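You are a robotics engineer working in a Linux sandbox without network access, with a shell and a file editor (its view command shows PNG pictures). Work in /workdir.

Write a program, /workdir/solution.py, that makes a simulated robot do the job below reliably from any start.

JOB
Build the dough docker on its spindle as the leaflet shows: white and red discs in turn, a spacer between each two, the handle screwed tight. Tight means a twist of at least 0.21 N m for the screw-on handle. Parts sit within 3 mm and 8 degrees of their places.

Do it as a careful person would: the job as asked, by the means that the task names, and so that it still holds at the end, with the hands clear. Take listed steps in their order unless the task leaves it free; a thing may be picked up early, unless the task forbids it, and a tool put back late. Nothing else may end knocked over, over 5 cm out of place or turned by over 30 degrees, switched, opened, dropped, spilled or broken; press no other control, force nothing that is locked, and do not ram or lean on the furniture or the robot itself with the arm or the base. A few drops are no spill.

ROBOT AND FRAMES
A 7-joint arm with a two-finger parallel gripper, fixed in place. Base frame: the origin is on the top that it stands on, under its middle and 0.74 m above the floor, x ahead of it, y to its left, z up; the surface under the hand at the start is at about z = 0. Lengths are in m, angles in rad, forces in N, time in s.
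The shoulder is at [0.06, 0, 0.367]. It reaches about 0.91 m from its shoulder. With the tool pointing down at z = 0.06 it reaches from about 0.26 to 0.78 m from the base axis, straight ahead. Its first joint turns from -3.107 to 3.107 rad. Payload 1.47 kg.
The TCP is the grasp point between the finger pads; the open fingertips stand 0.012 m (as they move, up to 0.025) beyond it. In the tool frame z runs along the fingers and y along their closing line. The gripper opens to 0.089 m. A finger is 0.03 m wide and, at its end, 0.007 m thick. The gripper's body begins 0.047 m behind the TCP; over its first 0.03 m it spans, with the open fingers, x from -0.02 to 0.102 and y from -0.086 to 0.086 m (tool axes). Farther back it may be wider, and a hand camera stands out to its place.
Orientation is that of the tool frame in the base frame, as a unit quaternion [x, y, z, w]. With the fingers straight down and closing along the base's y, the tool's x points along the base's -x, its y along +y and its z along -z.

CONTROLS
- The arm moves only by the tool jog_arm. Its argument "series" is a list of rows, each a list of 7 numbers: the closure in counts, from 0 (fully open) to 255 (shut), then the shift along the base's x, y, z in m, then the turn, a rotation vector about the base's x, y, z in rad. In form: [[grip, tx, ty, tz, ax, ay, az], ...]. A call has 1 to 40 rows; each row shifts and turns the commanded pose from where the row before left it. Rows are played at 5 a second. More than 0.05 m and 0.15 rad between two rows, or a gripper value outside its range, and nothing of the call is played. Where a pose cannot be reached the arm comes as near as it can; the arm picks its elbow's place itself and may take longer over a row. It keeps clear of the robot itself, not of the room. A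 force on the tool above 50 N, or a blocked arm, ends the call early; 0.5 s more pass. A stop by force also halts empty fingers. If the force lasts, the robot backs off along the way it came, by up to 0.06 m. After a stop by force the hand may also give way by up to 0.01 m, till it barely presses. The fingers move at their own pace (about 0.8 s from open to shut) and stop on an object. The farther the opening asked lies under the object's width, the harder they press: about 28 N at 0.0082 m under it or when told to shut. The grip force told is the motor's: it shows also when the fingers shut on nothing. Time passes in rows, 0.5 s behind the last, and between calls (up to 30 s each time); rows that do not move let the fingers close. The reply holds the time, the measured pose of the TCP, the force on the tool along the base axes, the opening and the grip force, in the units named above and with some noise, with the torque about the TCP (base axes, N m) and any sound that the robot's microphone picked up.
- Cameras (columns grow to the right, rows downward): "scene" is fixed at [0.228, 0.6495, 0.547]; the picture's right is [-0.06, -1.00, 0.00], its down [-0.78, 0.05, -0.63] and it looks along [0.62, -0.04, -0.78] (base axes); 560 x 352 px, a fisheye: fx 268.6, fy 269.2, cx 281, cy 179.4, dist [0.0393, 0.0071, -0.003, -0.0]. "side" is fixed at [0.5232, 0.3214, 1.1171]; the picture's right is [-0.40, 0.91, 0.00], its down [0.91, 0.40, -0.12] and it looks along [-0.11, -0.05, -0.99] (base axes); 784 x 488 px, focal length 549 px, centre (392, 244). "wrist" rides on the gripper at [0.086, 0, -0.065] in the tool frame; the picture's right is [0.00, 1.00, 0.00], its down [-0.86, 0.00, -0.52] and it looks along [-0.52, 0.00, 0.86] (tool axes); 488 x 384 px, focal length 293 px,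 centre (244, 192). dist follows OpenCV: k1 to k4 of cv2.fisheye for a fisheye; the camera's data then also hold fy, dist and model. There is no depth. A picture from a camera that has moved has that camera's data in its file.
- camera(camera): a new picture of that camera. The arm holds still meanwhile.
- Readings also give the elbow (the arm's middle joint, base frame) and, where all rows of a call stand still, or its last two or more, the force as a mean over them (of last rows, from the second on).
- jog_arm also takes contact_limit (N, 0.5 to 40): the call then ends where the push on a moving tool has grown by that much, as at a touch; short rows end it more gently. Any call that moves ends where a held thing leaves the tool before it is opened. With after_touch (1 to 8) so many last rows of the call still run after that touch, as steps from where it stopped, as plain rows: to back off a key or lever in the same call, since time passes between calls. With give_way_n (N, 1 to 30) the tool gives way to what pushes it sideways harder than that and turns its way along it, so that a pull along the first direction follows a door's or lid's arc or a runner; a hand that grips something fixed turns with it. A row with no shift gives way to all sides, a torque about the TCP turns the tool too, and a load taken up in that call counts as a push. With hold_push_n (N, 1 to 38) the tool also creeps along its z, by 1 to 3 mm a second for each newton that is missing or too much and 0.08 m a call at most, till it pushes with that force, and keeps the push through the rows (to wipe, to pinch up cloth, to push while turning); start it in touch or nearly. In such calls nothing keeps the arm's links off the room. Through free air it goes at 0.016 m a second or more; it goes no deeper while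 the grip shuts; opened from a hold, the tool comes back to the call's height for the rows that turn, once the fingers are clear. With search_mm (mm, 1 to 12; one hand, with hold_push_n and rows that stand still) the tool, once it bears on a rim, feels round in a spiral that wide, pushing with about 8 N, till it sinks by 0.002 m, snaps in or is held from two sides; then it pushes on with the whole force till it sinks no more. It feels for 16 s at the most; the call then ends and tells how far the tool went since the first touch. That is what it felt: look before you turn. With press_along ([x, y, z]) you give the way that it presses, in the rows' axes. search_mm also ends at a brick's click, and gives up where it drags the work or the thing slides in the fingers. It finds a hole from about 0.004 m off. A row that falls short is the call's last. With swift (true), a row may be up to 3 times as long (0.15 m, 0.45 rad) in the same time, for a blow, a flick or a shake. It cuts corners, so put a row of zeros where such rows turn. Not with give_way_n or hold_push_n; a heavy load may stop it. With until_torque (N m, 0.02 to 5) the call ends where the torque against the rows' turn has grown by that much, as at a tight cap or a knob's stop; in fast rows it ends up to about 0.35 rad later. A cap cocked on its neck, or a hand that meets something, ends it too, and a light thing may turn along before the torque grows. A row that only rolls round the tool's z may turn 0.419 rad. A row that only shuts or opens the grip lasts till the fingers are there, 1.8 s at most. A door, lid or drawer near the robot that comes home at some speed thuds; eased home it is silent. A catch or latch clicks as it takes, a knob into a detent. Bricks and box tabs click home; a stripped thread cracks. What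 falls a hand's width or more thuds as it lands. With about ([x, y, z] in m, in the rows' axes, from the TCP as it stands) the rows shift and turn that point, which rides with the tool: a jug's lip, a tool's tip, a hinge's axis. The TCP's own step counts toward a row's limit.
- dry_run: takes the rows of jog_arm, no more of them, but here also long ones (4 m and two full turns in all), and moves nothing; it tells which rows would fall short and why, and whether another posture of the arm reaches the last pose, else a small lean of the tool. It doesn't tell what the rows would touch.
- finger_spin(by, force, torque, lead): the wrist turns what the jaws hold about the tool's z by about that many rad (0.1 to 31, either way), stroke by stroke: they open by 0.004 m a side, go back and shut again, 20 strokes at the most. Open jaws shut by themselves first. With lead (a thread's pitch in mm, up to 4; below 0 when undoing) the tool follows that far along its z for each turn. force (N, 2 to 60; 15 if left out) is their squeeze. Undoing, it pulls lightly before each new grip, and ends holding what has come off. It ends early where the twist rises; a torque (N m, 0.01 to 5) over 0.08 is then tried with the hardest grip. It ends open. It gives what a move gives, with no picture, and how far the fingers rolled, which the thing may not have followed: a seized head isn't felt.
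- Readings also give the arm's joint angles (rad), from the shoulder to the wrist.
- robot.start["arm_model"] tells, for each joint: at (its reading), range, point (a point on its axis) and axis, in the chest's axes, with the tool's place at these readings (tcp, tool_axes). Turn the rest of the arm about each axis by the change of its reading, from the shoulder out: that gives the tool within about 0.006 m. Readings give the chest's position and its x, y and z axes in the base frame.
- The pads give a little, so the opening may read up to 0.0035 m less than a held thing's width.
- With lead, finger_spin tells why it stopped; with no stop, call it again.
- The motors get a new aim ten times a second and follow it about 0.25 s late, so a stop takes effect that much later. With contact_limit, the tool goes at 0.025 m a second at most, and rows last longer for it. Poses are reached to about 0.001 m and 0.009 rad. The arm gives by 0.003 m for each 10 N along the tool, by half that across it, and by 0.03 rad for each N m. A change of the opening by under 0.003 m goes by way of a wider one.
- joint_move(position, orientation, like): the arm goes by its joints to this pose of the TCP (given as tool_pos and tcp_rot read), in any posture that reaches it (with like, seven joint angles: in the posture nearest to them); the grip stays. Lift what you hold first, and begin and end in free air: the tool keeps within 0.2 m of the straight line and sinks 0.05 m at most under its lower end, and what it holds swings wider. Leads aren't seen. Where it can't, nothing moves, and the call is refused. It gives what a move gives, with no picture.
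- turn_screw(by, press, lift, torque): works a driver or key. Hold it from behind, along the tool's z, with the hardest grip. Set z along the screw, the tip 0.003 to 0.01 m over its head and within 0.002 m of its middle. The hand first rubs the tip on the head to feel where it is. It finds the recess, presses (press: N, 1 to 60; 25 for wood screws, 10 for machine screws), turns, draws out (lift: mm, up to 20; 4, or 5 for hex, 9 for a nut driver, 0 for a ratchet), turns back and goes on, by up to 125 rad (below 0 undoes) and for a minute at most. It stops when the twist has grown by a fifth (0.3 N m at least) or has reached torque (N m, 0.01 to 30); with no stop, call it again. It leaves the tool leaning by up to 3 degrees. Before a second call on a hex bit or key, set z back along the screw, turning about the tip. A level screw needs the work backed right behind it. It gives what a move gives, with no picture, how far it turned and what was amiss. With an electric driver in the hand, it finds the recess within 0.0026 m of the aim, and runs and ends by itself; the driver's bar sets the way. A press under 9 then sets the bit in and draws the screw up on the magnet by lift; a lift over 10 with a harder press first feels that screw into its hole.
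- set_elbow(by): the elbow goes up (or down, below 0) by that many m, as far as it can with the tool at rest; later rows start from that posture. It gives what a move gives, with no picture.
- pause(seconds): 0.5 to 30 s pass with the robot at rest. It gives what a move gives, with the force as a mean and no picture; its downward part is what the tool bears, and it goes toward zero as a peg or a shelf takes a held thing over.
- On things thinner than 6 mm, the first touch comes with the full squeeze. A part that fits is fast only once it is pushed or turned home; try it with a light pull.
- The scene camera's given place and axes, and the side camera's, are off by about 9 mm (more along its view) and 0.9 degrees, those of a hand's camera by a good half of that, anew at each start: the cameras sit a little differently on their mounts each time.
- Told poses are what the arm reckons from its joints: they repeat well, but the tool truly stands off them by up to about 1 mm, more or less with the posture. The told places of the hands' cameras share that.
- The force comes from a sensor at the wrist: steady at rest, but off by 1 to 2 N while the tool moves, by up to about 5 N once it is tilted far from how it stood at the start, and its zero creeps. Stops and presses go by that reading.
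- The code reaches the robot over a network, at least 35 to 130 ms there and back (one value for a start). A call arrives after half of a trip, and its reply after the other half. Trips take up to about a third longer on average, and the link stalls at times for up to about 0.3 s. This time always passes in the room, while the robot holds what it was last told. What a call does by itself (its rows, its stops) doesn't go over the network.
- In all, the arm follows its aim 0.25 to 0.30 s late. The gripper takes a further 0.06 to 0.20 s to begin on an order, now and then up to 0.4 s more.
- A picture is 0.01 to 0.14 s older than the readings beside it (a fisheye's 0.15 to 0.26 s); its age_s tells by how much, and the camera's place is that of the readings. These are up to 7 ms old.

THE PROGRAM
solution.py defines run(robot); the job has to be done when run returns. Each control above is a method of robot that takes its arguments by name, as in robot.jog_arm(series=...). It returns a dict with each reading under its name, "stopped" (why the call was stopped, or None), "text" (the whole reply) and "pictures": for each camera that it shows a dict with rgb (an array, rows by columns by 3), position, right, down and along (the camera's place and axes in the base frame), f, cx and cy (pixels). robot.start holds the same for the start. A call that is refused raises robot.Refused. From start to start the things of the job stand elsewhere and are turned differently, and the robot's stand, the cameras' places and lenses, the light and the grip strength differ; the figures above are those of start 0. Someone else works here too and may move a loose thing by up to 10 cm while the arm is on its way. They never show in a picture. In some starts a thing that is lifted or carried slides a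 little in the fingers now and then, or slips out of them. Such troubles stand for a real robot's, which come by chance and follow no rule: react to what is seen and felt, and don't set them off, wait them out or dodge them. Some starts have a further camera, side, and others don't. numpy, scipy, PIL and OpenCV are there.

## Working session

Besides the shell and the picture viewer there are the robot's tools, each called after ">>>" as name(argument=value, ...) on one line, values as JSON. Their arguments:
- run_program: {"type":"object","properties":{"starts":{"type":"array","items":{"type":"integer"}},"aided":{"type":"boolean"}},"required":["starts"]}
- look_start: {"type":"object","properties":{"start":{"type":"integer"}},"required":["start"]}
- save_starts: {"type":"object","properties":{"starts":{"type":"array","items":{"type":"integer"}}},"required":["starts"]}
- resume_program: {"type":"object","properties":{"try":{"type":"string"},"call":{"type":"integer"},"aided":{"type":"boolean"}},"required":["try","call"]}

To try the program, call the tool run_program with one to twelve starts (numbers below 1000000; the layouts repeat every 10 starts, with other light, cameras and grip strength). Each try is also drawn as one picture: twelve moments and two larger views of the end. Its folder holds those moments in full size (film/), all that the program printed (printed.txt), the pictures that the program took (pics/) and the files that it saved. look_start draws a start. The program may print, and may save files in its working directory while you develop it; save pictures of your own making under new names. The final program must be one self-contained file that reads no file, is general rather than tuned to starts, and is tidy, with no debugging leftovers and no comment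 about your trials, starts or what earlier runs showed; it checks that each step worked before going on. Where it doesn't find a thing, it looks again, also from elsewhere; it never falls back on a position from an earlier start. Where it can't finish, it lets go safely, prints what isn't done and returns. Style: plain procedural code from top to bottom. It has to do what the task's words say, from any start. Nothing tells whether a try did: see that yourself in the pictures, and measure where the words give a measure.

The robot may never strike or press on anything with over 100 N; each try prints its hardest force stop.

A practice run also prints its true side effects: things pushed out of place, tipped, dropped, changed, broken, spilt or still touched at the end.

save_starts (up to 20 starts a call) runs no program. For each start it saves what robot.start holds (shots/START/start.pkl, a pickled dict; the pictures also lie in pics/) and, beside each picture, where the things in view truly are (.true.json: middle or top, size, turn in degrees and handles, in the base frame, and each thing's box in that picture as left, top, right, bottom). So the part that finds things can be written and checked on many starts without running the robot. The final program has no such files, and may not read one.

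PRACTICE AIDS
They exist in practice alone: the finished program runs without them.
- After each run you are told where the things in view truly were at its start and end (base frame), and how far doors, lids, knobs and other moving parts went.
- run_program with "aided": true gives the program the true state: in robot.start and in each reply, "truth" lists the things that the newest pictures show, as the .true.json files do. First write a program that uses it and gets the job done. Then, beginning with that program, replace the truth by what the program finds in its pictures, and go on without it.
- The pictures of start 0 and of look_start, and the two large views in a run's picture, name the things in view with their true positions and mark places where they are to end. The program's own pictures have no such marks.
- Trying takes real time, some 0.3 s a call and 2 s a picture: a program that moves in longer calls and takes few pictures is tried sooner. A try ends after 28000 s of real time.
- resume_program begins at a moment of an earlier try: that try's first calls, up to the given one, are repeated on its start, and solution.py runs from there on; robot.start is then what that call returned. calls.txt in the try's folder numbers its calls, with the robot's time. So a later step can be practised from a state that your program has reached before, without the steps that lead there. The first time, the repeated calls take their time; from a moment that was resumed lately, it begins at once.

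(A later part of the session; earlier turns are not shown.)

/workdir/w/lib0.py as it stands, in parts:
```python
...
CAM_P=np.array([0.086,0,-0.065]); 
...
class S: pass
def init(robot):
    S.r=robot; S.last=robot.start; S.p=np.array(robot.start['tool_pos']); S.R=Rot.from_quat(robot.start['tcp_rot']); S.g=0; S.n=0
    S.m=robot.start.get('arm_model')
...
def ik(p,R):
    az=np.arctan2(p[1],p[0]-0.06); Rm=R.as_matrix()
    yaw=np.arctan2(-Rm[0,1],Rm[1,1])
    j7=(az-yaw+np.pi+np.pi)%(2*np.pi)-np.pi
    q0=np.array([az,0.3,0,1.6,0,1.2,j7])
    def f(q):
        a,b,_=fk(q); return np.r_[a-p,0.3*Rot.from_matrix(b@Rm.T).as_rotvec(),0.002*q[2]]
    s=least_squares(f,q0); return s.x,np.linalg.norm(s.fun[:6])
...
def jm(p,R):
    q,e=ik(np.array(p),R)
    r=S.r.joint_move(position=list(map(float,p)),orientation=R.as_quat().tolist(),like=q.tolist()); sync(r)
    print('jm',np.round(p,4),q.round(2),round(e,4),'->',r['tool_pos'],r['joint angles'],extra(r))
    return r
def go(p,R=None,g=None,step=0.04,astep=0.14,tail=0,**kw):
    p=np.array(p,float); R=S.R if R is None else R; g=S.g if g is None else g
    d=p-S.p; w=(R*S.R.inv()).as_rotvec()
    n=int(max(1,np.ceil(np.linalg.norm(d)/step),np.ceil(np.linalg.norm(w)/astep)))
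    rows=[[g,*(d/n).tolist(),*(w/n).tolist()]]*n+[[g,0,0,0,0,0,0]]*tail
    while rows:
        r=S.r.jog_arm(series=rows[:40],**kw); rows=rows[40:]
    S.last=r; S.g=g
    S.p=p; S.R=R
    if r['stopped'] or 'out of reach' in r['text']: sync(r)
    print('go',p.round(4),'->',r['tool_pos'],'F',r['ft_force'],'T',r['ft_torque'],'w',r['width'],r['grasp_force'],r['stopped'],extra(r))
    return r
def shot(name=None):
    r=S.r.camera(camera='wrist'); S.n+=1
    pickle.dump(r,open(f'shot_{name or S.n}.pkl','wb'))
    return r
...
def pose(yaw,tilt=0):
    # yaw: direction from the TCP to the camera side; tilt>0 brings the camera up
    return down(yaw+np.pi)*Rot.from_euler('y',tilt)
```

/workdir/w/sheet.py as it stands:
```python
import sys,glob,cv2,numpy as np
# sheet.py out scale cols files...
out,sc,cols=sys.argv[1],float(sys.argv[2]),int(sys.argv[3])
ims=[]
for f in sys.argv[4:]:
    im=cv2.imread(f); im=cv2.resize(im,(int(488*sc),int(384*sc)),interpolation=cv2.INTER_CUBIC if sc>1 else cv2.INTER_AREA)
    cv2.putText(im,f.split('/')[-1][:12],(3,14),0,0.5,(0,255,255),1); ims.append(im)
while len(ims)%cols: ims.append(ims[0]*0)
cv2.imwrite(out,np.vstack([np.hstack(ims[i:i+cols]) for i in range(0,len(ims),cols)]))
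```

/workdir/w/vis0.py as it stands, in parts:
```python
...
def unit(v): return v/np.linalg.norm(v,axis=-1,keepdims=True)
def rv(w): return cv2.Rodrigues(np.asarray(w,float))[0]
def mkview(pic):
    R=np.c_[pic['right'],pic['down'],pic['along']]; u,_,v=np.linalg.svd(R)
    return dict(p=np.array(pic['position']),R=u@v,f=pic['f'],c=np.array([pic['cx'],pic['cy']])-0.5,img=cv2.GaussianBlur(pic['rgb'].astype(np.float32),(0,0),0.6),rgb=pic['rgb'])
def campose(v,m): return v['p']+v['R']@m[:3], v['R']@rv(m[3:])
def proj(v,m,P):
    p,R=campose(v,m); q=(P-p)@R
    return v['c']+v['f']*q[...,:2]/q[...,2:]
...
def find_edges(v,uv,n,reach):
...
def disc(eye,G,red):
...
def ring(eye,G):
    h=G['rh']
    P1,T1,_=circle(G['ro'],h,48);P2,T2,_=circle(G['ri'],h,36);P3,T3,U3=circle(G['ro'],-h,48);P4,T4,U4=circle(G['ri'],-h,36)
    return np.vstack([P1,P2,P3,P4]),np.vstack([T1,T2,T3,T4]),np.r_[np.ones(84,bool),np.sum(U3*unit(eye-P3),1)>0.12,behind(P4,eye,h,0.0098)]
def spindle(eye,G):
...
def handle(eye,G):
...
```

View /workdir/w/a.png

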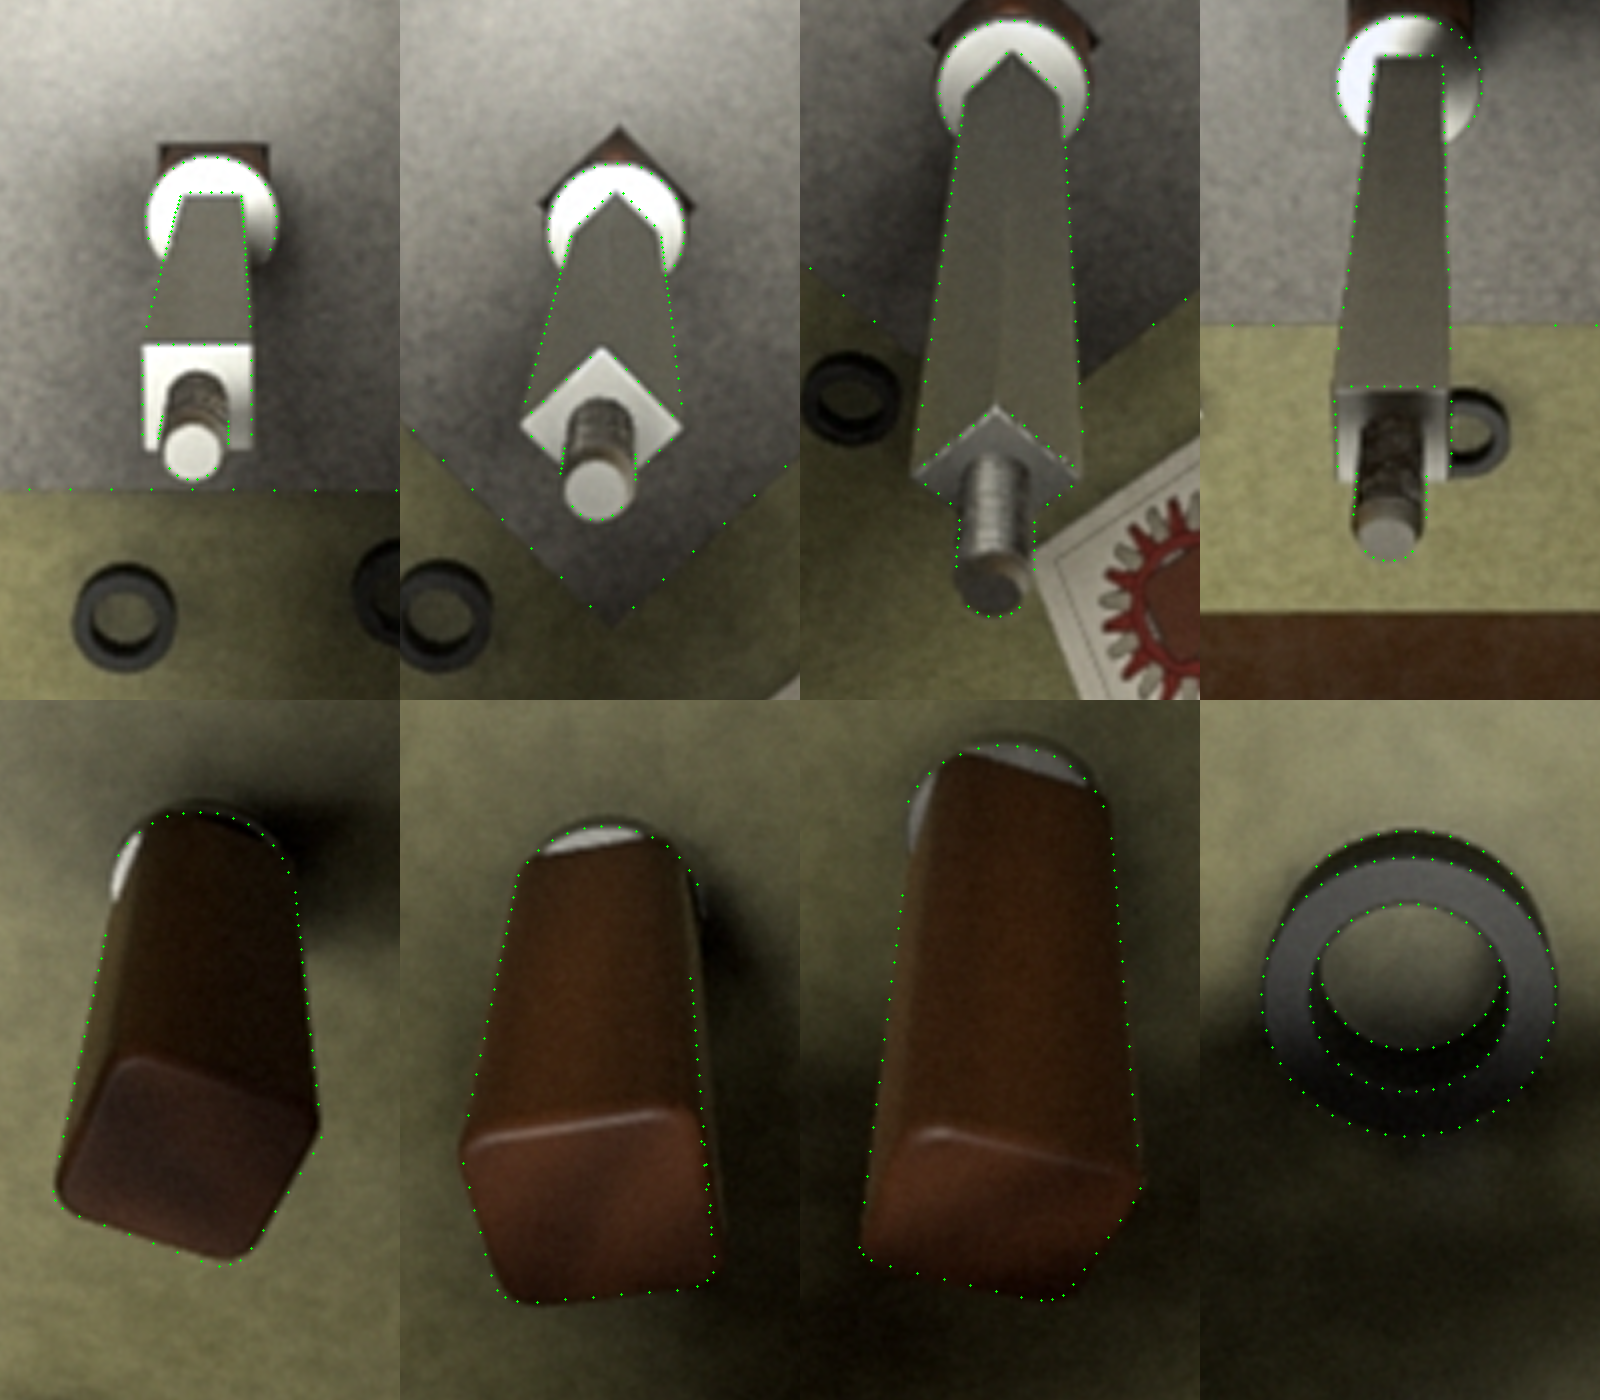

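```bash
cd /workdir; cat > w/vis1.py <<'E'
G=dict(hub=0.0189,dh=0.0055,hole=0.00715,pin=0.0019,taper=0.15,tip=0.029,ro=0.0158,ri=0.0105,rh=0.0049,sh=0.00682,zs=0.2082,zc=0.0883,col=0.0149,hold=0.077,zh=0.0557,stud=0.0039,st=0.003,zt=0.2267,hw=0.0125,hrc=0.0036,ht=0.076,fl=0.015,fz=0.005)
MOUNT=np.array([3.85,0.55,5.2,1.1,-2.4,3.5])/1000
def mdl(k,eye): return disc(eye,G,k=='red') if k in('red','white') else ring(eye,G) if k=='ring' else spindle(eye,G) if k=='spindle' else handle(eye,G)
def fit(v,k,t,R,sig,reaches=(5,3,2,1.5),mask=None):
    t0,R0=np.array(t,float),R.copy(); t=t0.copy(); sig=np.array(sig,float); cp,cR=campose(v,MOUNT)
    for reach in reaches:
        P,T,vis=mdl(k,(cp-t)@R)
        if mask is not None: vis=vis&mask(P)
        P,T=P[vis],T[vis]
        uv=proj(v,MOUNT,P@R.T+t); tn=unit(proj(v,MOUNT,(P+1e-4*T)@R.T+t)-uv); n=np.c_[-tn[:,1],tn[:,0]]
        e,w=find_edges(v,uv,n,reach)
        for _ in range(3):
            A=P@R.T; q=(A+t-cp)@cR; r=np.sum((v['c']+v['f']*q[:,:2]/q[:,2:]-e)*n,1)
            g=(v['f']/q[:,2:]*np.c_[n,-np.sum(n*q[:,:2],1)/q[:,2]])@cR.T
            J=np.c_[g,np.cross(A,g)]; W=w/(1+(r/(0.3*reach))**2)/0.7**2
            x=np.r_[t-t0,Rot.from_matrix(R@R0.T).as_rotvec()]
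            d=-np.linalg.solve(J.T@(J*W[:,None])+np.diag(sig**-2),J.T@(W*r)+x/sig**2)
            t=t+d[:3]; R=rv(d[3:])@R
    return t,R,float(np.mean((abs(r)<0.7)*w))
def tool(v):
    Tc=np.array([[0,1,0],[-0.856,0,-0.517],[-0.517,0,0.856]]).T
    R=v['R']@Tc.T; return v['p']-R@CAM_P,R
def yawof(R): return np.arctan2(R[1,0],R[0,0])
def tip(w): return 0.012+np.sqrt(0.055**2-(w/2-0.0089)**2)-0.04204
def cnt(w): return int(round(255*(1-w/0.0887)))
def see(): return mkview(shot()['pictures']['wrist'])
E
cat > w/e3.py <<'E'
def run(robot):
    init(robot)
    jm([0.5,0.0,0.35],pose(0))
    go([0.72,-0.12,0.1],pose(0))
    for w in (0.058,0.032):
        for tilt in (0,0.2,0.45,-0.3):
            go([0.72,-0.12,0.036],pose(0,tilt),g=cnt(w),tail=3)
            r=go([0.72,-0.12,0.016],step=0.001,contact_limit=2)
            print('   touch',w,tilt,r['tool_pos'][2],'expect',tip(w)*np.cos(tilt)+0.015*abs(np.sin(tilt)))
    go([0.72,-0.12,0.1],pose(0))
    c=np.array([0.5297,0.0097,0.006]); yaw=np.radians(-153.8+15+150)
    go([*c[:2],0.1],pose(yaw),g=cnt(0.072)); go([*c[:2],0.0235],tail=1)
    v=see(); t,R,q=fit(v,'white',c,rv([0,0,np.radians(-153.8)]),[.005,.005,.0003,.002,.002,.1]); print(t,np.degrees(yawof(R)),q)
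    go(S.p,g=255,tail=3)
    v=see(); t,R,q=fit(v,'white',t,R,[.003,.003,.002,.03,.03,.1]); print(t,np.degrees(Rot.from_matrix(R).as_euler('xyz')),q)
    p,Rt=tool(v); tl=(t-p)@Rt; Rl=Rt.T@R; print('in hand',tl)
    go([*c[:2],0.27]); go([0.4293,-0.1304,0.27],pose(np.radians(-15)),tail=1)
    for z in (0.27,0.255):
        go([0.4293,-0.1304,z],tail=1)
        v=see(); p,Rt=tool(v); t,R,q=fit(v,'white',p+Rt@tl,Rt@Rl,[.003,.003,.002,.03,.03,.1]); print(t,np.degrees(Rot.from_matrix(R).as_euler('xyz')),q,'in hand',(t-p)@Rt)
        ts,Rs,q=fit(v,'spindle',[0.4293,-0.1304,0],rv([0,0,np.pi]),[.003,.003,.0002,.001,.001,.05],mask=lambda P:P[:,2]<0.209); print('spindle',ts,np.degrees(yawof(Rs)),q)
    tl=(t-p)@Rt
    for i in range(4):
        e=ts[:2]-(np.array(S.last['tool_pos'])+Rt@tl)[:2]; print('err',e*1000)
        if np.linalg.norm(e)<0.0003: break
        go(S.p+[*e,0],tail=1)
    go(S.p+[0,0,-0.02],step=0.004,contact_limit=3); see()
    go([*S.p[:2],0.16],step=0.002,contact_limit=3); see()
    go(S.p,tail=2)
E
cat w/lib0.py w/vis0.py w/vis1.py w/e3.py > solution.py
```

```text
(no output)
```

>>> run_program(starts=[6], aided=true)

```text
start 6: the program ran to its end; ended at 70 s after 39 calls; force stops 0; side effects: docker spindle is still touched; docker disc is still touched; picture: runs/005_start6/film.png
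truly, at the start (base frame, m): pin disc middle [0.531, 0.01, 0.006], turned -154.0 degrees; spacer ring middle [0.415, 0.021, 0.005], turned 156.0 degrees; pin disc middle [0.586, -0.099, 0.006], turned 173.0 degrees; spacer ring middle [0.291, -0.101, 0.005], turned -180.0 degrees; pin disc middle [0.639, -0.195, 0.006], turned -116.0 degrees; spacer ring middle [0.194, 0.05, 0.005], turned -155.0 degrees; pin disc middle [0.636, 0.016, 0.006], turned -117.0 degrees; spacer ring middle [0.299, -0.188, 0.005], turned -169.0 degrees; pin disc middle [0.736, -0.018, 0.006], turned -81.0 degrees; spacer ring middle [0.218, -0.141, 0.005], turned -173.0 degrees; pin disc middle [0.778, -0.27, 0.006], turned -45.0 degrees; screw-on handle middle [0.127, -0.273, 0.039], turned 179.0 degrees; docker spindle middle [0.43, -0.13, 0.12], turned -180.0 degrees; granite holder middle [0.43, -0.13, 0.028], turned -180.0 degrees; leaflet middle [0.5, -0.376, 0.133], turned 178.0 degrees
truly, at the end (base frame, m): pin disc middle [0.429, -0.131, 0.163], turned 180.0 degrees; spacer ring middle [0.415, 0.021, 0.005], turned 156.0 degrees; pin disc middle [0.586, -0.099, 0.006], turned 173.0 degrees; spacer ring middle [0.291, -0.101, 0.005], turned -180.0 degrees; pin disc middle [0.639, -0.195, 0.006], turned -116.0 degrees; spacer ring middle [0.194, 0.05, 0.005], turned -155.0 degrees; pin disc middle [0.636, 0.016, 0.006], turned -117.0 degrees; spacer ring middle [0.299, -0.188, 0.005], turned -169.0 degrees; pin disc middle [0.736, -0.018, 0.006], turned -81.0 degrees; spacer ring middle [0.218, -0.141, 0.005], turned -173.0 degrees; pin disc middle [0.778, -0.27, 0.006], turned -45.0 degrees; screw-on handle middle [0.127, -0.273, 0.039], turned 179.0 degrees; docker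 spindle middle [0.429, -0.131, 0.12], turned 180.0 degrees; granite holder middle [0.43, -0.13, 0.028], turned -180.0 degrees; leaflet middle [0.5, -0.376, 0.133], turned 178.0 degrees
 0.2] T [0.0, 0.01, 0.0] w 0.0564 26.8 None mean force: [0.08, -0.01, 0.23]
[0.52978166 0.00875209 0.00635904] [ 2.67213737e-02 -1.84552347e-03 -1.54079331e+02] 0.7383154034614563
in hand [-9.87746384e-04 -9.63754937e-05  1.64414849e-02]
go [0.5297 0.0097 0.27  ] -> [0.53, 0.0087, 0.2694] F [-0.1, 0.1, -0.7] T [-0.01, -0.02, 0.0] w 0.0564 27.4 None 
go [ 0.4293 -0.1304  0.27  ] -> [0.4297, -0.1312, 0.2696] F [-0.2, 0.0, 0.1] T [0.01, -0.03, 0.01] w 0.0564 28.0 None 
go [ 0.4293 -0.1304  0.27  ] -> [0.4302, -0.1309, 0.2699] F [-0.3, 0.0, -0.1] T [0.01, -0.05, 0.0] w 0.0564 27.8 None mean force: [-0.02, 0.03, -0.14]
[ 0.42885631 -0.13096032  0.25246693] [   0.37602107   -0.78258805 -179.82845159] 0.6029117107391357 in hand [-0.00096956 -0.00012661  0.01665899]
spindle [ 4.29234717e-01 -1.30212742e-01 -2.55972916e-05] -179.87351254587344 0.8350910544395447
go [ 0.4293 -0.1304  0.255 ] -> [0.4302, -0.1305, 0.2547] F [-0.1, 0.1, 0.0] T [0.0, -0.02, 0.0] w 0.0564 27.3 None 
[ 0.42901018 -0.13113783  0.23752564] [  0.44343063  -0.60259962 179.97557683] 0.5734372138977051 in hand [-7.71550920e-04 -5.30111349e-05  1.65814900e-02]
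spindle [ 4.29190945e-01 -1.30661647e-01  4.86157523e-06] -179.8943948054627 0.7341394424438477
err [-0.2312149  -0.39279586]
go [ 0.4291 -0.1308  0.255 ] -> [0.4295, -0.1313, 0.2548] F [0.1, -0.2, 0.1] T [0.03, 0.01, 0.0] w 0.0564 27.8 None 
err [0.4687851  0.40720414]
go [ 0.4295 -0.1304  0.255 ] -> [0.431, -0.1311, 0.2546] F [-0.1, 0.2, -0.1] T [-0.03, -0.02, 0.01] w 0.0564 27.8 None 
err [-1.0312149   0.20720414]
go [ 0.4285 -0.1302  0.255 ] -> [0.4302, -0.1306, 0.2544] F [0.2, -0.2, 0.0] T [0.02, 0.03, 0.0] w 0.0564 27.7 None 
err [-0.2312149  -0.29279586]
go [ 0.4283 -0.1305  0.255 ] -> [0.4295, -0.1314, 0.2544] F [-0.1, 0.2, -0.2] T [-0.02, -0.03, 0.0] w 0.0564 27.8 None 
go [ 0.4283 -0.1305  0.235 ] -> [0.4291, -0.131, 0.2341] F [0.4, -0.2, 0.0] T [0.02, 0.05, 0.01] w 0.0564 27.6 None 
go [ 0.4283 -0.1305  0.16  ] -> [0.4303, -0.1311, 0.1803] F [0.1, 0.1, 0.6] T [0.03, 0.02, 0.0] w 0.0564 27.1 stopped in row 30: the force on the tool changed by as much as was asked; the commanded pose now lies on the row's line, as far along as the tool got stopped in row 30: the force on the tool changed by as much as was asked; the commanded pose now lies on the row's line, as far along as the tool got
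go [ 0.4303 -0.1311  0.1803] -> [0.4293, -0.1313, 0.1804] F [0.4, 0.0, 0.2] T [0.04, 0.03, 0.01] w 0.0564 27.7 None mean force: [0.46, 0.14, 0.2]
```

```bash
cd /workdir; grep touch runs/005_start6/printed.txt; grep -A3 'go .0.5297' runs/005_start6/printed.txt | head -8 | cut -c1-200;  f=($(ls runs/005_start6/pics/*wrist.png)); python3 w/sheet.py w/a.png 1.15 3 ${f[@]:1:6}
```

```text
   touch 0.058 0 0.0215 expect 0.021155605280140995
   touch 0.058 0.2 0.0243 expect 0.023713941630993805
   touch 0.058 0.45 0.0257 expect 0.0255739864846884
   touch 0.058 -0.3 0.0239 expect 0.024643524773577122
   touch 0.032 0 0.025 expect 0.02449980197983854
   touch 0.032 0.2 0.0272 expect 0.02699147704609435
   touch 0.032 0.45 0.0288 expect 0.02858525871262844
   touch 0.032 -0.3 0.0273 expect 0.027838357907611612
go [0.5297 0.0097 0.1   ] -> [0.5297, 0.0094, 0.0988] F [-0.2, 0.1, -0.2] T [0.0, -0.02, 0.0] w 0.0719 0.1 None 
go [0.5297 0.0097 0.0235] -> [0.5311, 0.0093, 0.0231] F [0.4, -0.1, 0.2] T [0.01, 0.04, 0.0] w 0.0719 0.1 None 
[0.52961798 0.00996607 0.00622613] -153.84580004299502 0.748420774936676
go [0.5297 0.0097 0.0235] -> [0.5311, 0.009, 0.0231] F [0.1, 0.0, 0.2] T [0.0, 0.01, 0.0] w 0.0564 26.8 None mean force: [0.08, -0.01, 0.23]
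[0.52978166 0.00875209 0.00635904] [ 2.67213737e-02 -1.84552347e-03 -1.54079331e+02] 0.7383154034614563
in hand [-9.87746384e-04 -9.63754937e-05  1.64414849e-02]
go [0.5297 0.0097 0.27  ] -> [0.53, 0.0087, 0.2694] F [-0.1, 0.1, -0.7] T [-0.01, -0.02, 0.0] w 0.0564 27.4 None 
go [ 0.4293 -0.1304  0.27  ] -> [0.4297, -0.1312, 0.2696] F [-0.2, 0.0, 0.1] T [0.01, -0.03, 0.01] w 0.0564 28.0 None 
```

View /workdir/w/a.png

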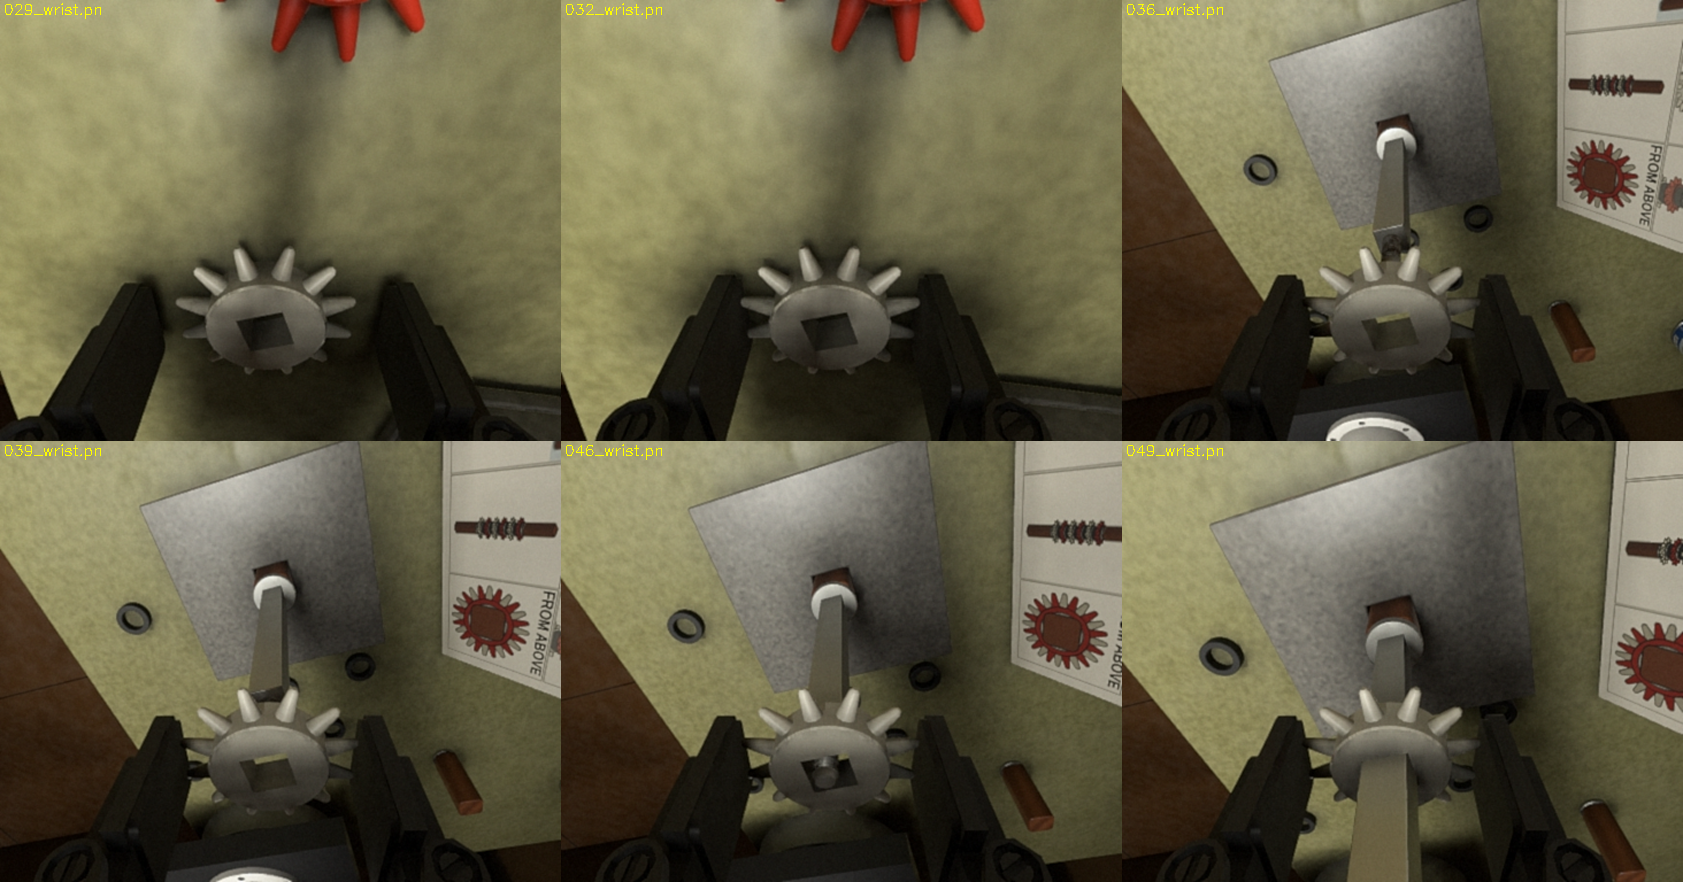

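```bash
cd /workdir; tail -14 runs/005_start6/calls.txt; cat > w/e4.py <<'E'
def run(robot):
    init(robot); S.g=255
    print(robot.start.keys())
    c=np.array([0.4291,-0.1310]); R0=S.R
    for dx,dy,da in [(0,0,0),(0.6,0,0),(1.2,0,0),(2,0,0),(-0.6,0,0),(-1.2,0,0),(-2,0,0),(0,0.6,0),(0,1.2,0),(0,2,0),(0,-0.6,0),(0,-1.2,0),(0,-2,0),(0,0,2),(0,0,4),(0,0,7),(0,0,-4)]:
        p=c+np.array([dx,dy])/1000
        go([*p,0.236],Rot.from_euler('z',da,degrees=True)*R0,tail=1); a=np.array(S.last['tool_pos'])
        r=go([*p,0.222],step=0.001,contact_limit=4,tail=0); b=np.array(r['tool_pos'])
        print('##',dx,dy,da,((a[:2]-c)*1000).round(1),((b[:2]-c)*1000).round(1),b[2],r['ft_force'],r['ft_torque'],bool(r['stopped']))
        go([*S.p[:2],0.236])
    go([*c,0.236],R0,tail=1)
    go([*c,0.184],step=0.003,contact_limit=4); see()
    r=go(S.p,g=cnt(0.066),tail=4); print(r['text'][:900]); see()
    go([*c,0.27]); see()
E
cat w/lib0.py w/vis0.py w/vis1.py w/e4.py > solution.py
```

```text
26 54.8 s jog_arm
27 55.8 s jog_arm
28 55.8 s camera
29 56.8 s jog_arm
30 56.9 s camera
31 57.9 s jog_arm
32 58.8 s jog_arm
33 59.8 s jog_arm
34 60.8 s jog_arm
35 62.3 s jog_arm
36 62.4 s camera
37 68.9 s jog_arm
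38 68.9 s camera
39 70.1 s jog_arm
```

>>> resume_program(try="005_start6", call=35, aided=true)

```text
start 6: the program ran to its end; ended at 148 s after 58 calls; force stops 0; side effects: none; picture: runs/006_start6/film.png
truly, at the start (base frame, m): pin disc middle [0.531, 0.01, 0.006], turned -154.0 degrees; spacer ring middle [0.415, 0.021, 0.005], turned 156.0 degrees; pin disc middle [0.586, -0.099, 0.006], turned 173.0 degrees; spacer ring middle [0.291, -0.101, 0.005], turned -180.0 degrees; pin disc middle [0.639, -0.195, 0.006], turned -116.0 degrees; spacer ring middle [0.194, 0.05, 0.005], turned -155.0 degrees; pin disc middle [0.636, 0.016, 0.006], turned -117.0 degrees; spacer ring middle [0.299, -0.188, 0.005], turned -169.0 degrees; pin disc middle [0.736, -0.018, 0.006], turned -81.0 degrees; spacer ring middle [0.218, -0.141, 0.005], turned -173.0 degrees; pin disc middle [0.778, -0.27, 0.006], turned -45.0 degrees; screw-on handle middle [0.127, -0.273, 0.039], turned 179.0 degrees; docker spindle middle [0.43, -0.13, 0.12], turned -180.0 degrees; granite holder middle [0.43, -0.13, 0.028], turned -180.0 degrees; leaflet middle [0.5, -0.376, 0.133], turned 178.0 degrees
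truly, at the end (base frame, m): pin disc middle [0.43, -0.13, 0.095], turned 180.0 degrees; spacer ring middle [0.415, 0.021, 0.005], turned 156.0 degrees; pin disc middle [0.586, -0.099, 0.006], turned 173.0 degrees; spacer ring middle [0.291, -0.101, 0.005], turned -180.0 degrees; pin disc middle [0.639, -0.195, 0.006], turned -116.0 degrees; spacer ring middle [0.194, 0.05, 0.005], turned -155.0 degrees; pin disc middle [0.636, 0.016, 0.006], turned -117.0 degrees; spacer ring middle [0.299, -0.188, 0.005], turned -169.0 degrees; pin disc middle [0.736, -0.018, 0.006], turned -81.0 degrees; spacer ring middle [0.218, -0.141, 0.005], turned -173.0 degrees; pin disc middle [0.778, -0.27, 0.006], turned -45.0 degrees; screw-on handle middle [0.127, -0.273, 0.039], turned 179.0 degrees; docker spindle middle [0.43, -0.13, 0.12], turned -180.0 degrees; granite holder middle [0.43, -0.13, 0.028], turned -180.0 degrees; leaflet middle [0.5, -0.376, 0.133], turned 178.0 degrees
-0.1305, 0.2358] F [0.1, -0.1, -0.4] T [0.03, 0.01, 0.01] w 0.0564 27.8 None 
go [ 0.4291 -0.131   0.236 ] -> [0.4282, -0.1313, 0.2358] F [0.0, -0.1, 0.2] T [0.02, -0.01, 0.0] w 0.0564 27.6 None 
go [ 0.4291 -0.131   0.222 ] -> [0.4297, -0.1315, 0.2303] F [0.0, 0.0, 0.4] T [0.02, -0.01, 0.0] w 0.0564 27.4 stopped in row 10: the force on the tool changed by as much as was asked; the commanded pose now lies on the row's line, as far along as the tool got stopped in row 10: the force on the tool changed by as much as was asked; the commanded pose now lies on the row's line, as far along as the tool got
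## 0 0 7 [-0.9 -0.3] [ 0.6 -0.5] 0.2303 [0.0, 0.0, 0.4] [0.02, -0.01, 0.0] True
go [ 0.4297 -0.1315  0.236 ] -> [0.4293, -0.1311, 0.2366] F [0.2, -0.3, 0.0] T [0.05, 0.0, 0.0] w 0.0564 27.7 None 
go [ 0.4291 -0.131   0.236 ] -> [0.4275, -0.1307, 0.2356] F [-0.1, -0.2, -0.3] T [0.05, -0.02, 0.01] w 0.0564 27.5 None 
go [ 0.4291 -0.131   0.222 ] -> [0.4285, -0.1303, 0.2292] F [0.2, 0.0, 0.0] T [0.03, 0.01, 0.01] w 0.0564 27.6 stopped in row 10: the force on the tool changed by as much as was asked; the commanded pose now lies on the row's line, as far along as the tool got stopped in row 10: the force on the tool changed by as much as was asked; the commanded pose now lies on the row's line, as far along as the tool got
## 0 0 -4 [-1.6  0.3] [-0.6  0.7] 0.2292 [0.2, 0.0, 0.0] [0.03, 0.01, 0.01] True
go [ 0.4285 -0.1303  0.236 ] -> [0.428, -0.1304, 0.2364] F [0.0, -0.1, -0.3] T [0.03, 0.0, 0.0] w 0.0564 27.6 None 
go [ 0.4291 -0.131   0.236 ] -> [0.4287, -0.1311, 0.2364] F [0.3, -0.1, -0.2] T [0.02, 0.03, 0.01] w 0.0564 27.4 None 
go [ 0.4291 -0.131   0.184 ] -> [0.4282, -0.1309, 0.1845] F [0.0, 0.0, 0.3] T [0.03, -0.03, 0.01] w 0.0564 27.6 None 
go [ 0.4291 -0.131   0.184 ] -> [0.4282, -0.131, 0.1844] F [0.0, -0.4, 0.0] T [0.07, -0.01, 0.01] w 0.0663 0.0 None mean force: [0.05, -0.11, 0.15]
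clock: 147.2
tool_pos: [0.4282, -0.131, 0.1844]
tcp_rot: [0.991, -0.135, -0.001, 0.001]
ft_force: [0.0, -0.4, 0.0]
mean force: [0.05, -0.11, 0.15]
ft_torque: [0.07, -0.01, 0.01]
width: 0.0663
grasp_force: 0.0
joint angles: [-0.194, -0.012, -0.147, 2.517, -0.005, 0.639, -0.068]
elbow: [0.106, -0.017, 0.661]
joints allow a turn about the tool's z of: [3.142, -2.967]
chest position: [-0.0001, -0.0, 0.367]
chest axes: [[1.0, 0.0, 0.0], [0.0, 1.0, 0.0], [0.0, 0.0, 1.0]]
go [ 0.4291 -0.131   0.27  ] -> [0.428, -0.131, 0.2701] F [0.0, 0.0, -0.1] T [0.02, 0.0, 0.0] w 0.0663 0.1 None
```

```bash
cd /workdir; head -1 runs/006_start6/printed.txt;  grep '##' runs/006_start6/printed.txt; sed -i "s/r\['grasp_force'\],r\['stopped'\],extra(r))/r['grasp_force'],extra(r)[:200].replace('the force on the tool changed by as much as was asked; the commanded pose now lies on the row\\\\'s line, as far along as the tool got','touch'))/" w/lib0.py; grep -n "touch" w/lib0.py
```

```text
dict_keys(['stopped', 'text', 'clock', 'tool_pos', 'tcp_rot', 'ft_force', 'ft_torque', 'width', 'grasp_force', 'joint angles', 'elbow', "joints allow a turn about the tool's z of", 'chest position', 'chest axes', 'truth', 'pictures', 'arm_model'])
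## 0 0 0 [0.2 0.3] [-0.3 -0.1] 0.2226 [0.3, -0.1, -0.1] [0.04, 0.02, 0.01] False
## 0.6 0 0 [0.7 0.4] [0.9 0.1] 0.223 [0.4, -0.1, -0.2] [0.03, 0.04, 0.01] False
## 1.2 0 0 [0.7 0.1] [ 0.8 -0.2] 0.2225 [0.0, -0.1, 0.0] [0.02, -0.03, 0.01] False
## 2 0 0 [ 2.4 -0.2] [ 2.3 -0.4] 0.2292 [0.1, -0.1, 0.1] [0.05, 0.01, 0.01] True
## -0.6 0 0 [-1.  -0.1] [-0.9  0. ] 0.2217 [0.4, 0.0, 0.1] [0.01, 0.02, 0.01] False
## -1.2 0 0 [-1.8  0.5] [-0.8  0.6] 0.2294 [0.2, 0.1, 0.7] [0.0, -0.03, 0.0] True
## -2 0 0 [-2.4 -0.4] [-2.3 -0.5] 0.2321 [0.2, 0.0, 0.5] [0.01, 0.0, 0.01] True
## 0 0.6 0 [0.2 0.5] [-0.2  0.7] 0.2221 [0.2, 0.0, -0.2] [0.02, 0.01, 0.01] False
## 0 1.2 0 [-0.4  0.6] [-0.4  1.3] 0.2223 [0.2, 0.1, -0.2] [0.01, 0.01, 0.01] False
## 0 2 0 [-0.6  2.3] [-0.6  2. ] 0.2217 [0.1, 0.1, 0.1] [-0.01, -0.02, 0.01] False
## 0 -0.6 0 [-0.3 -0.6] [-0.1 -0.6] 0.2298 [0.5, 0.2, 0.8] [0.06, 0.0, 0.01] True
## 0 -1.2 0 [-0.4 -0.8] [ 0.6 -1. ] 0.2298 [0.0, 0.1, 0.5] [0.02, -0.04, 0.01] True
## 0 -2 0 [-1.4 -2.4] [-0.7 -2.3] 0.2319 [-0.1, -0.2, 0.4] [0.05, -0.01, 0.01] True
## 0 0 2 [-0.5 -0.3] [ 0.4 -0.2] 0.23 [0.1, -0.1, 0.3] [0.05, 0.0, 0.01] True
## 0 0 4 [-0.5  0.3] [0.1 0.4] 0.2296 [0.4, 0.2, 0.3] [0.0, 0.03, 0.0] True
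## 0 0 7 [-0.9 -0.3] [ 0.6 -0.5] 0.2303 [0.0, 0.0, 0.4] [0.02, -0.01, 0.0] True
## 0 0 -4 [-1.6  0.3] [-0.6  0.7] 0.2292 [0.2, 0.0, 0.0] [0.03, 0.01, 0.01] True
46:    print('go',p.round(4),'->',r['tool_pos'],'F',r['ft_force'],'T',r['ft_torque'],'w',r['width'],r['grasp_force'],extra(r)[:200].replace('the force on the tool changed by as much as was asked; the commanded pose now lies on the row\'s line, as far along as the tool got','touch'))
```

```bash
cd /workdir; cat > w/e5.py <<'E'
def dry(p,R,p0=None):
    d=np.array(p)-S.p; w=(R*S.R.inv()).as_rotvec()
    r=S.r.dry_run(series=[[60,d[0],d[1],0,*w.tolist()],[60,0,0,d[2],0,0,0]]); return r
def run(robot):
    init(robot)
    jm([0.4,0.15,0.35],pose(0.5)); see()
    go([0.35,0.05,0.35],pose(0.1,0.2)); see()
    go([0.3,0.12,0.10],pose(0.5)); see()
    r=dry([0.155,0.084,0.025],pose(0.72,0)); print(r)
    for az in (0,0.72,1.2,1.6):
        go([0.06+0.3*np.cos(az),0.3*np.sin(az),0.12],pose(az))
        for tilt in (0,-0.2,-0.3,-0.4,-0.5):
            for dy in (0,0.8):
              o=[]
              for rr in (0.22,0.2,0.18,0.16,0.14,0.12,0.10):
                p=np.array([0.06+rr*np.cos(az),rr*np.sin(az),0.025]); R=Rot.from_rotvec(-tilt*np.array([-np.sin(az),np.cos(az),0]))*pose(az+dy)
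                d=p-S.p; w=(R*S.R.inv()).as_rotvec()
                r=robot.dry_run(series=[[60,0,0,-0.05,*w.tolist()],[60,d[0],d[1],d[2]+0.05,0,0,0]]); t=r['text']
                bad='short' in t
                if bad: break
              print(az,tilt,dy,rr,bad,t[:170].replace('\n',' | '),ik(p,R)[0].round(2))
E
cat w/lib0.py w/vis0.py w/vis1.py w/e5.py > solution.py
```

```text
(no output)
```

>>> run_program(starts=[9])

```text
start 9: the program ran to its end; ended at 24 s after 135 calls; force stops 0; side effects: none; picture: runs/007_start9/film.png
truly, at the start (base frame, m): pin disc middle [0.288, 0.27, 0.006], turned 97.0 degrees; spacer ring middle [0.4, 0.495, 0.005], turned 56.0 degrees; pin disc middle [0.123, 0.27, 0.006], turned 114.0 degrees; spacer ring middle [0.348, 0.625, 0.005], turned 94.0 degrees; pin disc middle [0.175, 0.175, 0.006], turned 136.0 degrees; spacer ring middle [0.345, 0.723, 0.005], turned 101.0 degrees; pin disc middle [0.387, 0.188, 0.006], turned -168.0 degrees; spacer ring middle [0.098, 0.436, 0.005], turned 87.0 degrees; pin disc middle [0.271, 0.113, 0.006], turned 153.0 degrees; spacer ring middle [0.219, 0.586, 0.005], turned 96.0 degrees; pin disc middle [0.155, 0.084, 0.006], turned -177.0 degrees; screw-on handle middle [0.18, 0.709, 0.039], turned 117.0 degrees; docker spindle middle [0.22, 0.42, 0.12], turned 90.0 degrees; granite holder middle [0.22, 0.42, 0.028], turned 90.0 degrees
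truly, at the end (base frame, m): pin disc middle [0.288, 0.27, 0.006], turned 97.0 degrees; spacer ring middle [0.4, 0.495, 0.005], turned 56.0 degrees; pin disc middle [0.123, 0.27, 0.006], turned 114.0 degrees; spacer ring middle [0.348, 0.625, 0.005], turned 94.0 degrees; pin disc middle [0.175, 0.175, 0.006], turned 136.0 degrees; spacer ring middle [0.345, 0.723, 0.005], turned 101.0 degrees; pin disc middle [0.387, 0.188, 0.006], turned -168.0 degrees; spacer ring middle [0.098, 0.436, 0.005], turned 87.0 degrees; pin disc middle [0.271, 0.113, 0.006], turned 153.0 degrees; spacer ring middle [0.219, 0.586, 0.005], turned 96.0 degrees; pin disc middle [0.155, 0.084, 0.006], turned -177.0 degrees; screw-on handle middle [0.18, 0.709, 0.039], turned 117.0 degrees; leaflet middle [-0.052, 0.471, 0.133], turned 89.0 degrees; docker spindle middle [0.22, 0.42, 0.12], turned 90.0 degrees; granite holder middle [0.22, 0.42, 0.028], turned 90.0 degrees
he robot's body; short by 0.057 m and 0.0 rad; no clear posture reaches the last pose from here) [ 1.2   0.42 -0.    2.64 -0.    0.58 -0.8 ]
go [0.0512 0.2999 0.12  ] -> [0.0521, 0.3003, 0.1201] F [0.1, 0.6, -0.4] T [-0.08, 0.01, 0.0] w 0.0888 0.1 
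1.6 0 0 0.22 True would fall short: row 2 (row 2: the arm would meet the robot's body; short by 0.023 m and 0.0 rad; no clear posture reaches the last pose from here; it does with the tool [ 1.6  -2.69 -0.    4.05  0.    1.77 -0.  ]
1.6 0 0.8 0.22 True would fall short: row 2 (row 2: the arm would meet the robot's body; short by 0.066 m and 0.0 rad; no clear posture reaches the last pose from here) [ 1.6   0.36  0.    3.03 -0.   -0.25 -0.8 ]
1.6 -0.2 0 0.22 True would fall short: row 2 (row 2: the arm would meet the robot's body; short by 0.009 m and 0.0 rad; no clear posture reaches the last pose from here; it does with the tool [ 1.6  -2.99  0.    4.19  0.    2.14 -0.  ]
1.6 -0.2 0.8 0.22 True would fall short: row 2 (row 2: the arm would meet the robot's body; short by 0.052 m and 0.0 rad; no clear posture reaches the last pose from here) [ 1.6  -2.99 -0.    4.19  0.    2.14 -0.8 ]
1.6 -0.3 0 0.2 True would fall short: row 2 (row 2: the arm would meet the robot's body; short by 0.024 m and 0.0 rad; no clear posture reaches the last pose from here; it does with the tool [ 1.6   0.32  0.    2.88  0.    0.25 -0.  ]
1.6 -0.3 0.8 0.22 True would fall short: row 2 (row 2: the arm would meet the robot's body; short by 0.047 m and 0.0 rad; no clear posture reaches the last pose from here) [ 1.6   0.34 -0.    2.82 -0.    0.29 -0.8 ]
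1.6 -0.4 0 0.2 True would fall short: row 2 (row 2: the arm would meet the robot's body; short by 0.021 m and 0.0 rad; no clear posture reaches the last pose from here; it does with the tool [ 1.6   0.35 -0.    2.8   0.    0.4  -0.  ]
1.6 -0.4 0.8 0.22 True would fall short: row 2 (row 2: the arm would meet the robot's body; short by 0.047 m and 0.0 rad; no clear posture reaches the last pose from here) [ 1.6   0.37  0.    2.73 -0.    0.44 -0.8 ]
1.6 -0.5 0 0.2 True would fall short: row 2 (row 2: the arm would meet the robot's body; short by 0.015 m and 0.0 rad; no clear posture reaches the last pose from here; it does with the tool [ 1.6   0.39 -0.    2.71  0.    0.54 -0.  ]
1.6 -0.5 0.8 0.22 True would fall short: row 2 (row 2: the arm would meet the robot's body; short by 0.046 m and 0.0 rad; no clear posture reaches the last pose from here) [ 1.6   0.42  0.    2.64 -0.    0.58 -0.8 ]
```

```bash
cd /workdir; sed -n '4p' runs/007_start9/printed.txt | cut -c1-900; grep -E '^(0|0.72|1.2) ' runs/007_start9/printed.txt | sed 's/would fall short: row 2 (row 2: //; s/the arm would meet the robot.s//; s/no clear posture reaches the last pose from here/NCP/' | cut -c1-150; f=($(ls runs/007_start9/pics/*wrist.png)); python3 w/sheet.py w/a.png 1.15 3 ${f[@]:1:3} shots/9/pics/000_side.png shots/4/pics/000_side.png shots/6/pics/000_side.png
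```

```text
{'stopped': None, 'text': 'would fall short: row 1, 2 (row 1: joint 4 at its end (1 is at the shoulder); short by 0.05 m and 0.07 rad; no clear posture reaches the last pose from here)', 'would fall short': 'row 1, 2 (row 1: joint 4 at its end (1 is at the shoulder); short by 0.05 m and 0.07 rad; no clear posture reaches the last pose from here)', 'pictures': {}}
0 0 0 0.12 True  body; short by 0.02 m and 0.0 rad; NCP; it does with the tool  [ 0.    0.57 -0.    3.26  0.   -0.69 -0.  ]
0 0 0.8 0.14 True  body; short by 0.005 m and 0.0 rad; NCP; it does with the tool [-0.    0.48 -0.    3.23  0.   -0.57 -0.8 ]
0 -0.2 0 0.1 True  body; short by 0.037 m and 0.0 rad; NCP; it does with the tool [ 0.    0.34 -0.    3.23  0.   -0.23 -0.  ]
0 -0.2 0.8 0.12 True  body; short by 0.015 m and 0.0 rad; NCP; it does with the tool [-0.    0.31  0.    3.18  0.   -0.15 -0.8 ]
0 -0.3 0 0.1 True  body; short by 0.013 m and 0.0 rad; NCP; it does with the tool [ 0.    0.29  0.    3.17  0.   -0.02 -0.  ]
0 -0.3 0.8 0.1 True  body; short by 0.023 m and 0.0 rad; NCP) [ 0.    0.29  0.    3.17  0.   -0.02 -0.8 ]
0 -0.4 0 0.1 True  body; short by 0.004 m and 0.0 rad; NCP; it does with the tool [-0.    0.29  0.    3.1  -0.    0.16  0.  ]
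0 -0.4 0.8 0.1 True  body; short by 0.017 m and 0.0 rad; NCP; it does with the tool [-0.01  0.29  0.    3.1  -0.03  0.16 -0.78]
0 -0.5 0 0.1 False every row is in reach [ 0.    0.32 -0.    3.02 -0.    0.31  0.  ]
0 -0.5 0.8 0.1 True  body; short by 0.012 m and 0.0 rad; NCP; it does with the tool [-0.    0.32  0.    3.02 -0.    0.31 -0.8 ]
0.72 0 0 0.18 True  body; short by 0.007 m and 0.0 rad; NCP; it does with the tool [ 0.72  0.39 -0.    3.14  0.   -0.38 -0.  ]
0.72 0 0.8 0.2 True  body; short by 0.021 m and 0.0 rad; NCP; it does with the tool [ 0.72  0.37 -0.    3.08  0.   -0.31 -0.8 ]
0.72 -0.2 0 0.16 True  body; short by 0.014 m and 0.0 rad; NCP; it does with the tool [ 0.72  0.29  0.    3.07  0.   -0.02 -0.  ]
0.72 -0.2 0.8 0.2 True  body; short by 0.003 m and 0.0 rad; NCP; it does with the tool [ 0.72  0.3   0.    2.96 -0.    0.08 -0.8 ]
0.72 -0.3 0 0.16 True  body; short by 0.006 m and 0.0 rad; NCP; it does with the tool [ 0.72  0.29 -0.    3.    0.    0.15 -0.  ]
0.72 -0.3 0.8 0.18 True  body; short by 0.013 m and 0.0 rad; NCP; it does with the tool [ 0.72  0.3   0.    2.94 -0.    0.2  -0.8 ]
0.72 -0.4 0 0.14 True  body; short by 0.021 m and 0.0 rad; NCP; it does with the tool [0.72 0.3  0.   2.98 0.   0.26 0.  ]
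0.72 -0.4 0.8 0.18 True  body; short by 0.005 m and 0.0 rad; NCP; it does with the tool [ 0.72  0.33  0.    2.86 -0.    0.35 -0.8 ]
0.72 -0.5 0 0.14 True  body; short by 0.016 m and 0.0 rad; NCP; it does with the tool [ 0.72  0.34  0.    2.9   0.    0.41 -0.  ]
0.72 -0.5 0.8 0.16 True  body; short by 0.018 m and 0.0 rad; NCP; it does with the tool [ 0.72  0.35 -0.    2.84 -0.    0.45 -0.8 ]
1.2 0 0 0.22 True  body; short by 0.038 m and 0.0 rad; NCP) [ 1.2   0.36 -0.    3.03 -0.   -0.25  0.  ]
1.2 0 0.8 0.22 True  body; short by 0.065 m and 0.0 rad; NCP) [ 1.2  -2.69  0.    4.05  0.    1.77 -0.8 ]
1.2 -0.2 0 0.22 True  body; short by 0.023 m and 0.0 rad; NCP; it does with the tool [ 1.2   0.32  0.    2.9   0.    0.13 -0.  ]
1.2 -0.2 0.8 0.22 True  body; short by 0.056 m and 0.0 rad; NCP) [ 1.2   0.32 -0.    2.9  -0.    0.13 -0.8 ]
1.2 -0.3 0 0.22 True  body; short by 0.017 m and 0.0 rad; NCP; it does with the tool [ 1.2   0.34 -0.    2.82  0.    0.29 -0.  ]
1.2 -0.3 0.8 0.22 True  body; short by 0.056 m and 0.0 rad; NCP) [ 1.2   0.34 -0.    2.82 -0.    0.29 -0.8 ]
1.2 -0.4 0 0.22 True  body; short by 0.012 m and 0.0 rad; NCP; it does with the tool [ 1.2   0.37  0.    2.73  0.    0.44 -0.  ]
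1.2 -0.4 0.8 0.22 True  body; short by 0.056 m and 0.0 rad; NCP) [ 1.2   0.37  0.    2.73 -0.    0.44 -0.8 ]
1.2 -0.5 0 0.22 True  body; short by 0.004 m and 0.0 rad; NCP; it does with the tool [ 1.2   0.42  0.    2.64  0.    0.58 -0.  ]
1.2 -0.5 0.8 0.22 True  body; short by 0.057 m and 0.0 rad; NCP) [ 1.2   0.42 -0.    2.64 -0.    0.58 -0.8 ]
```

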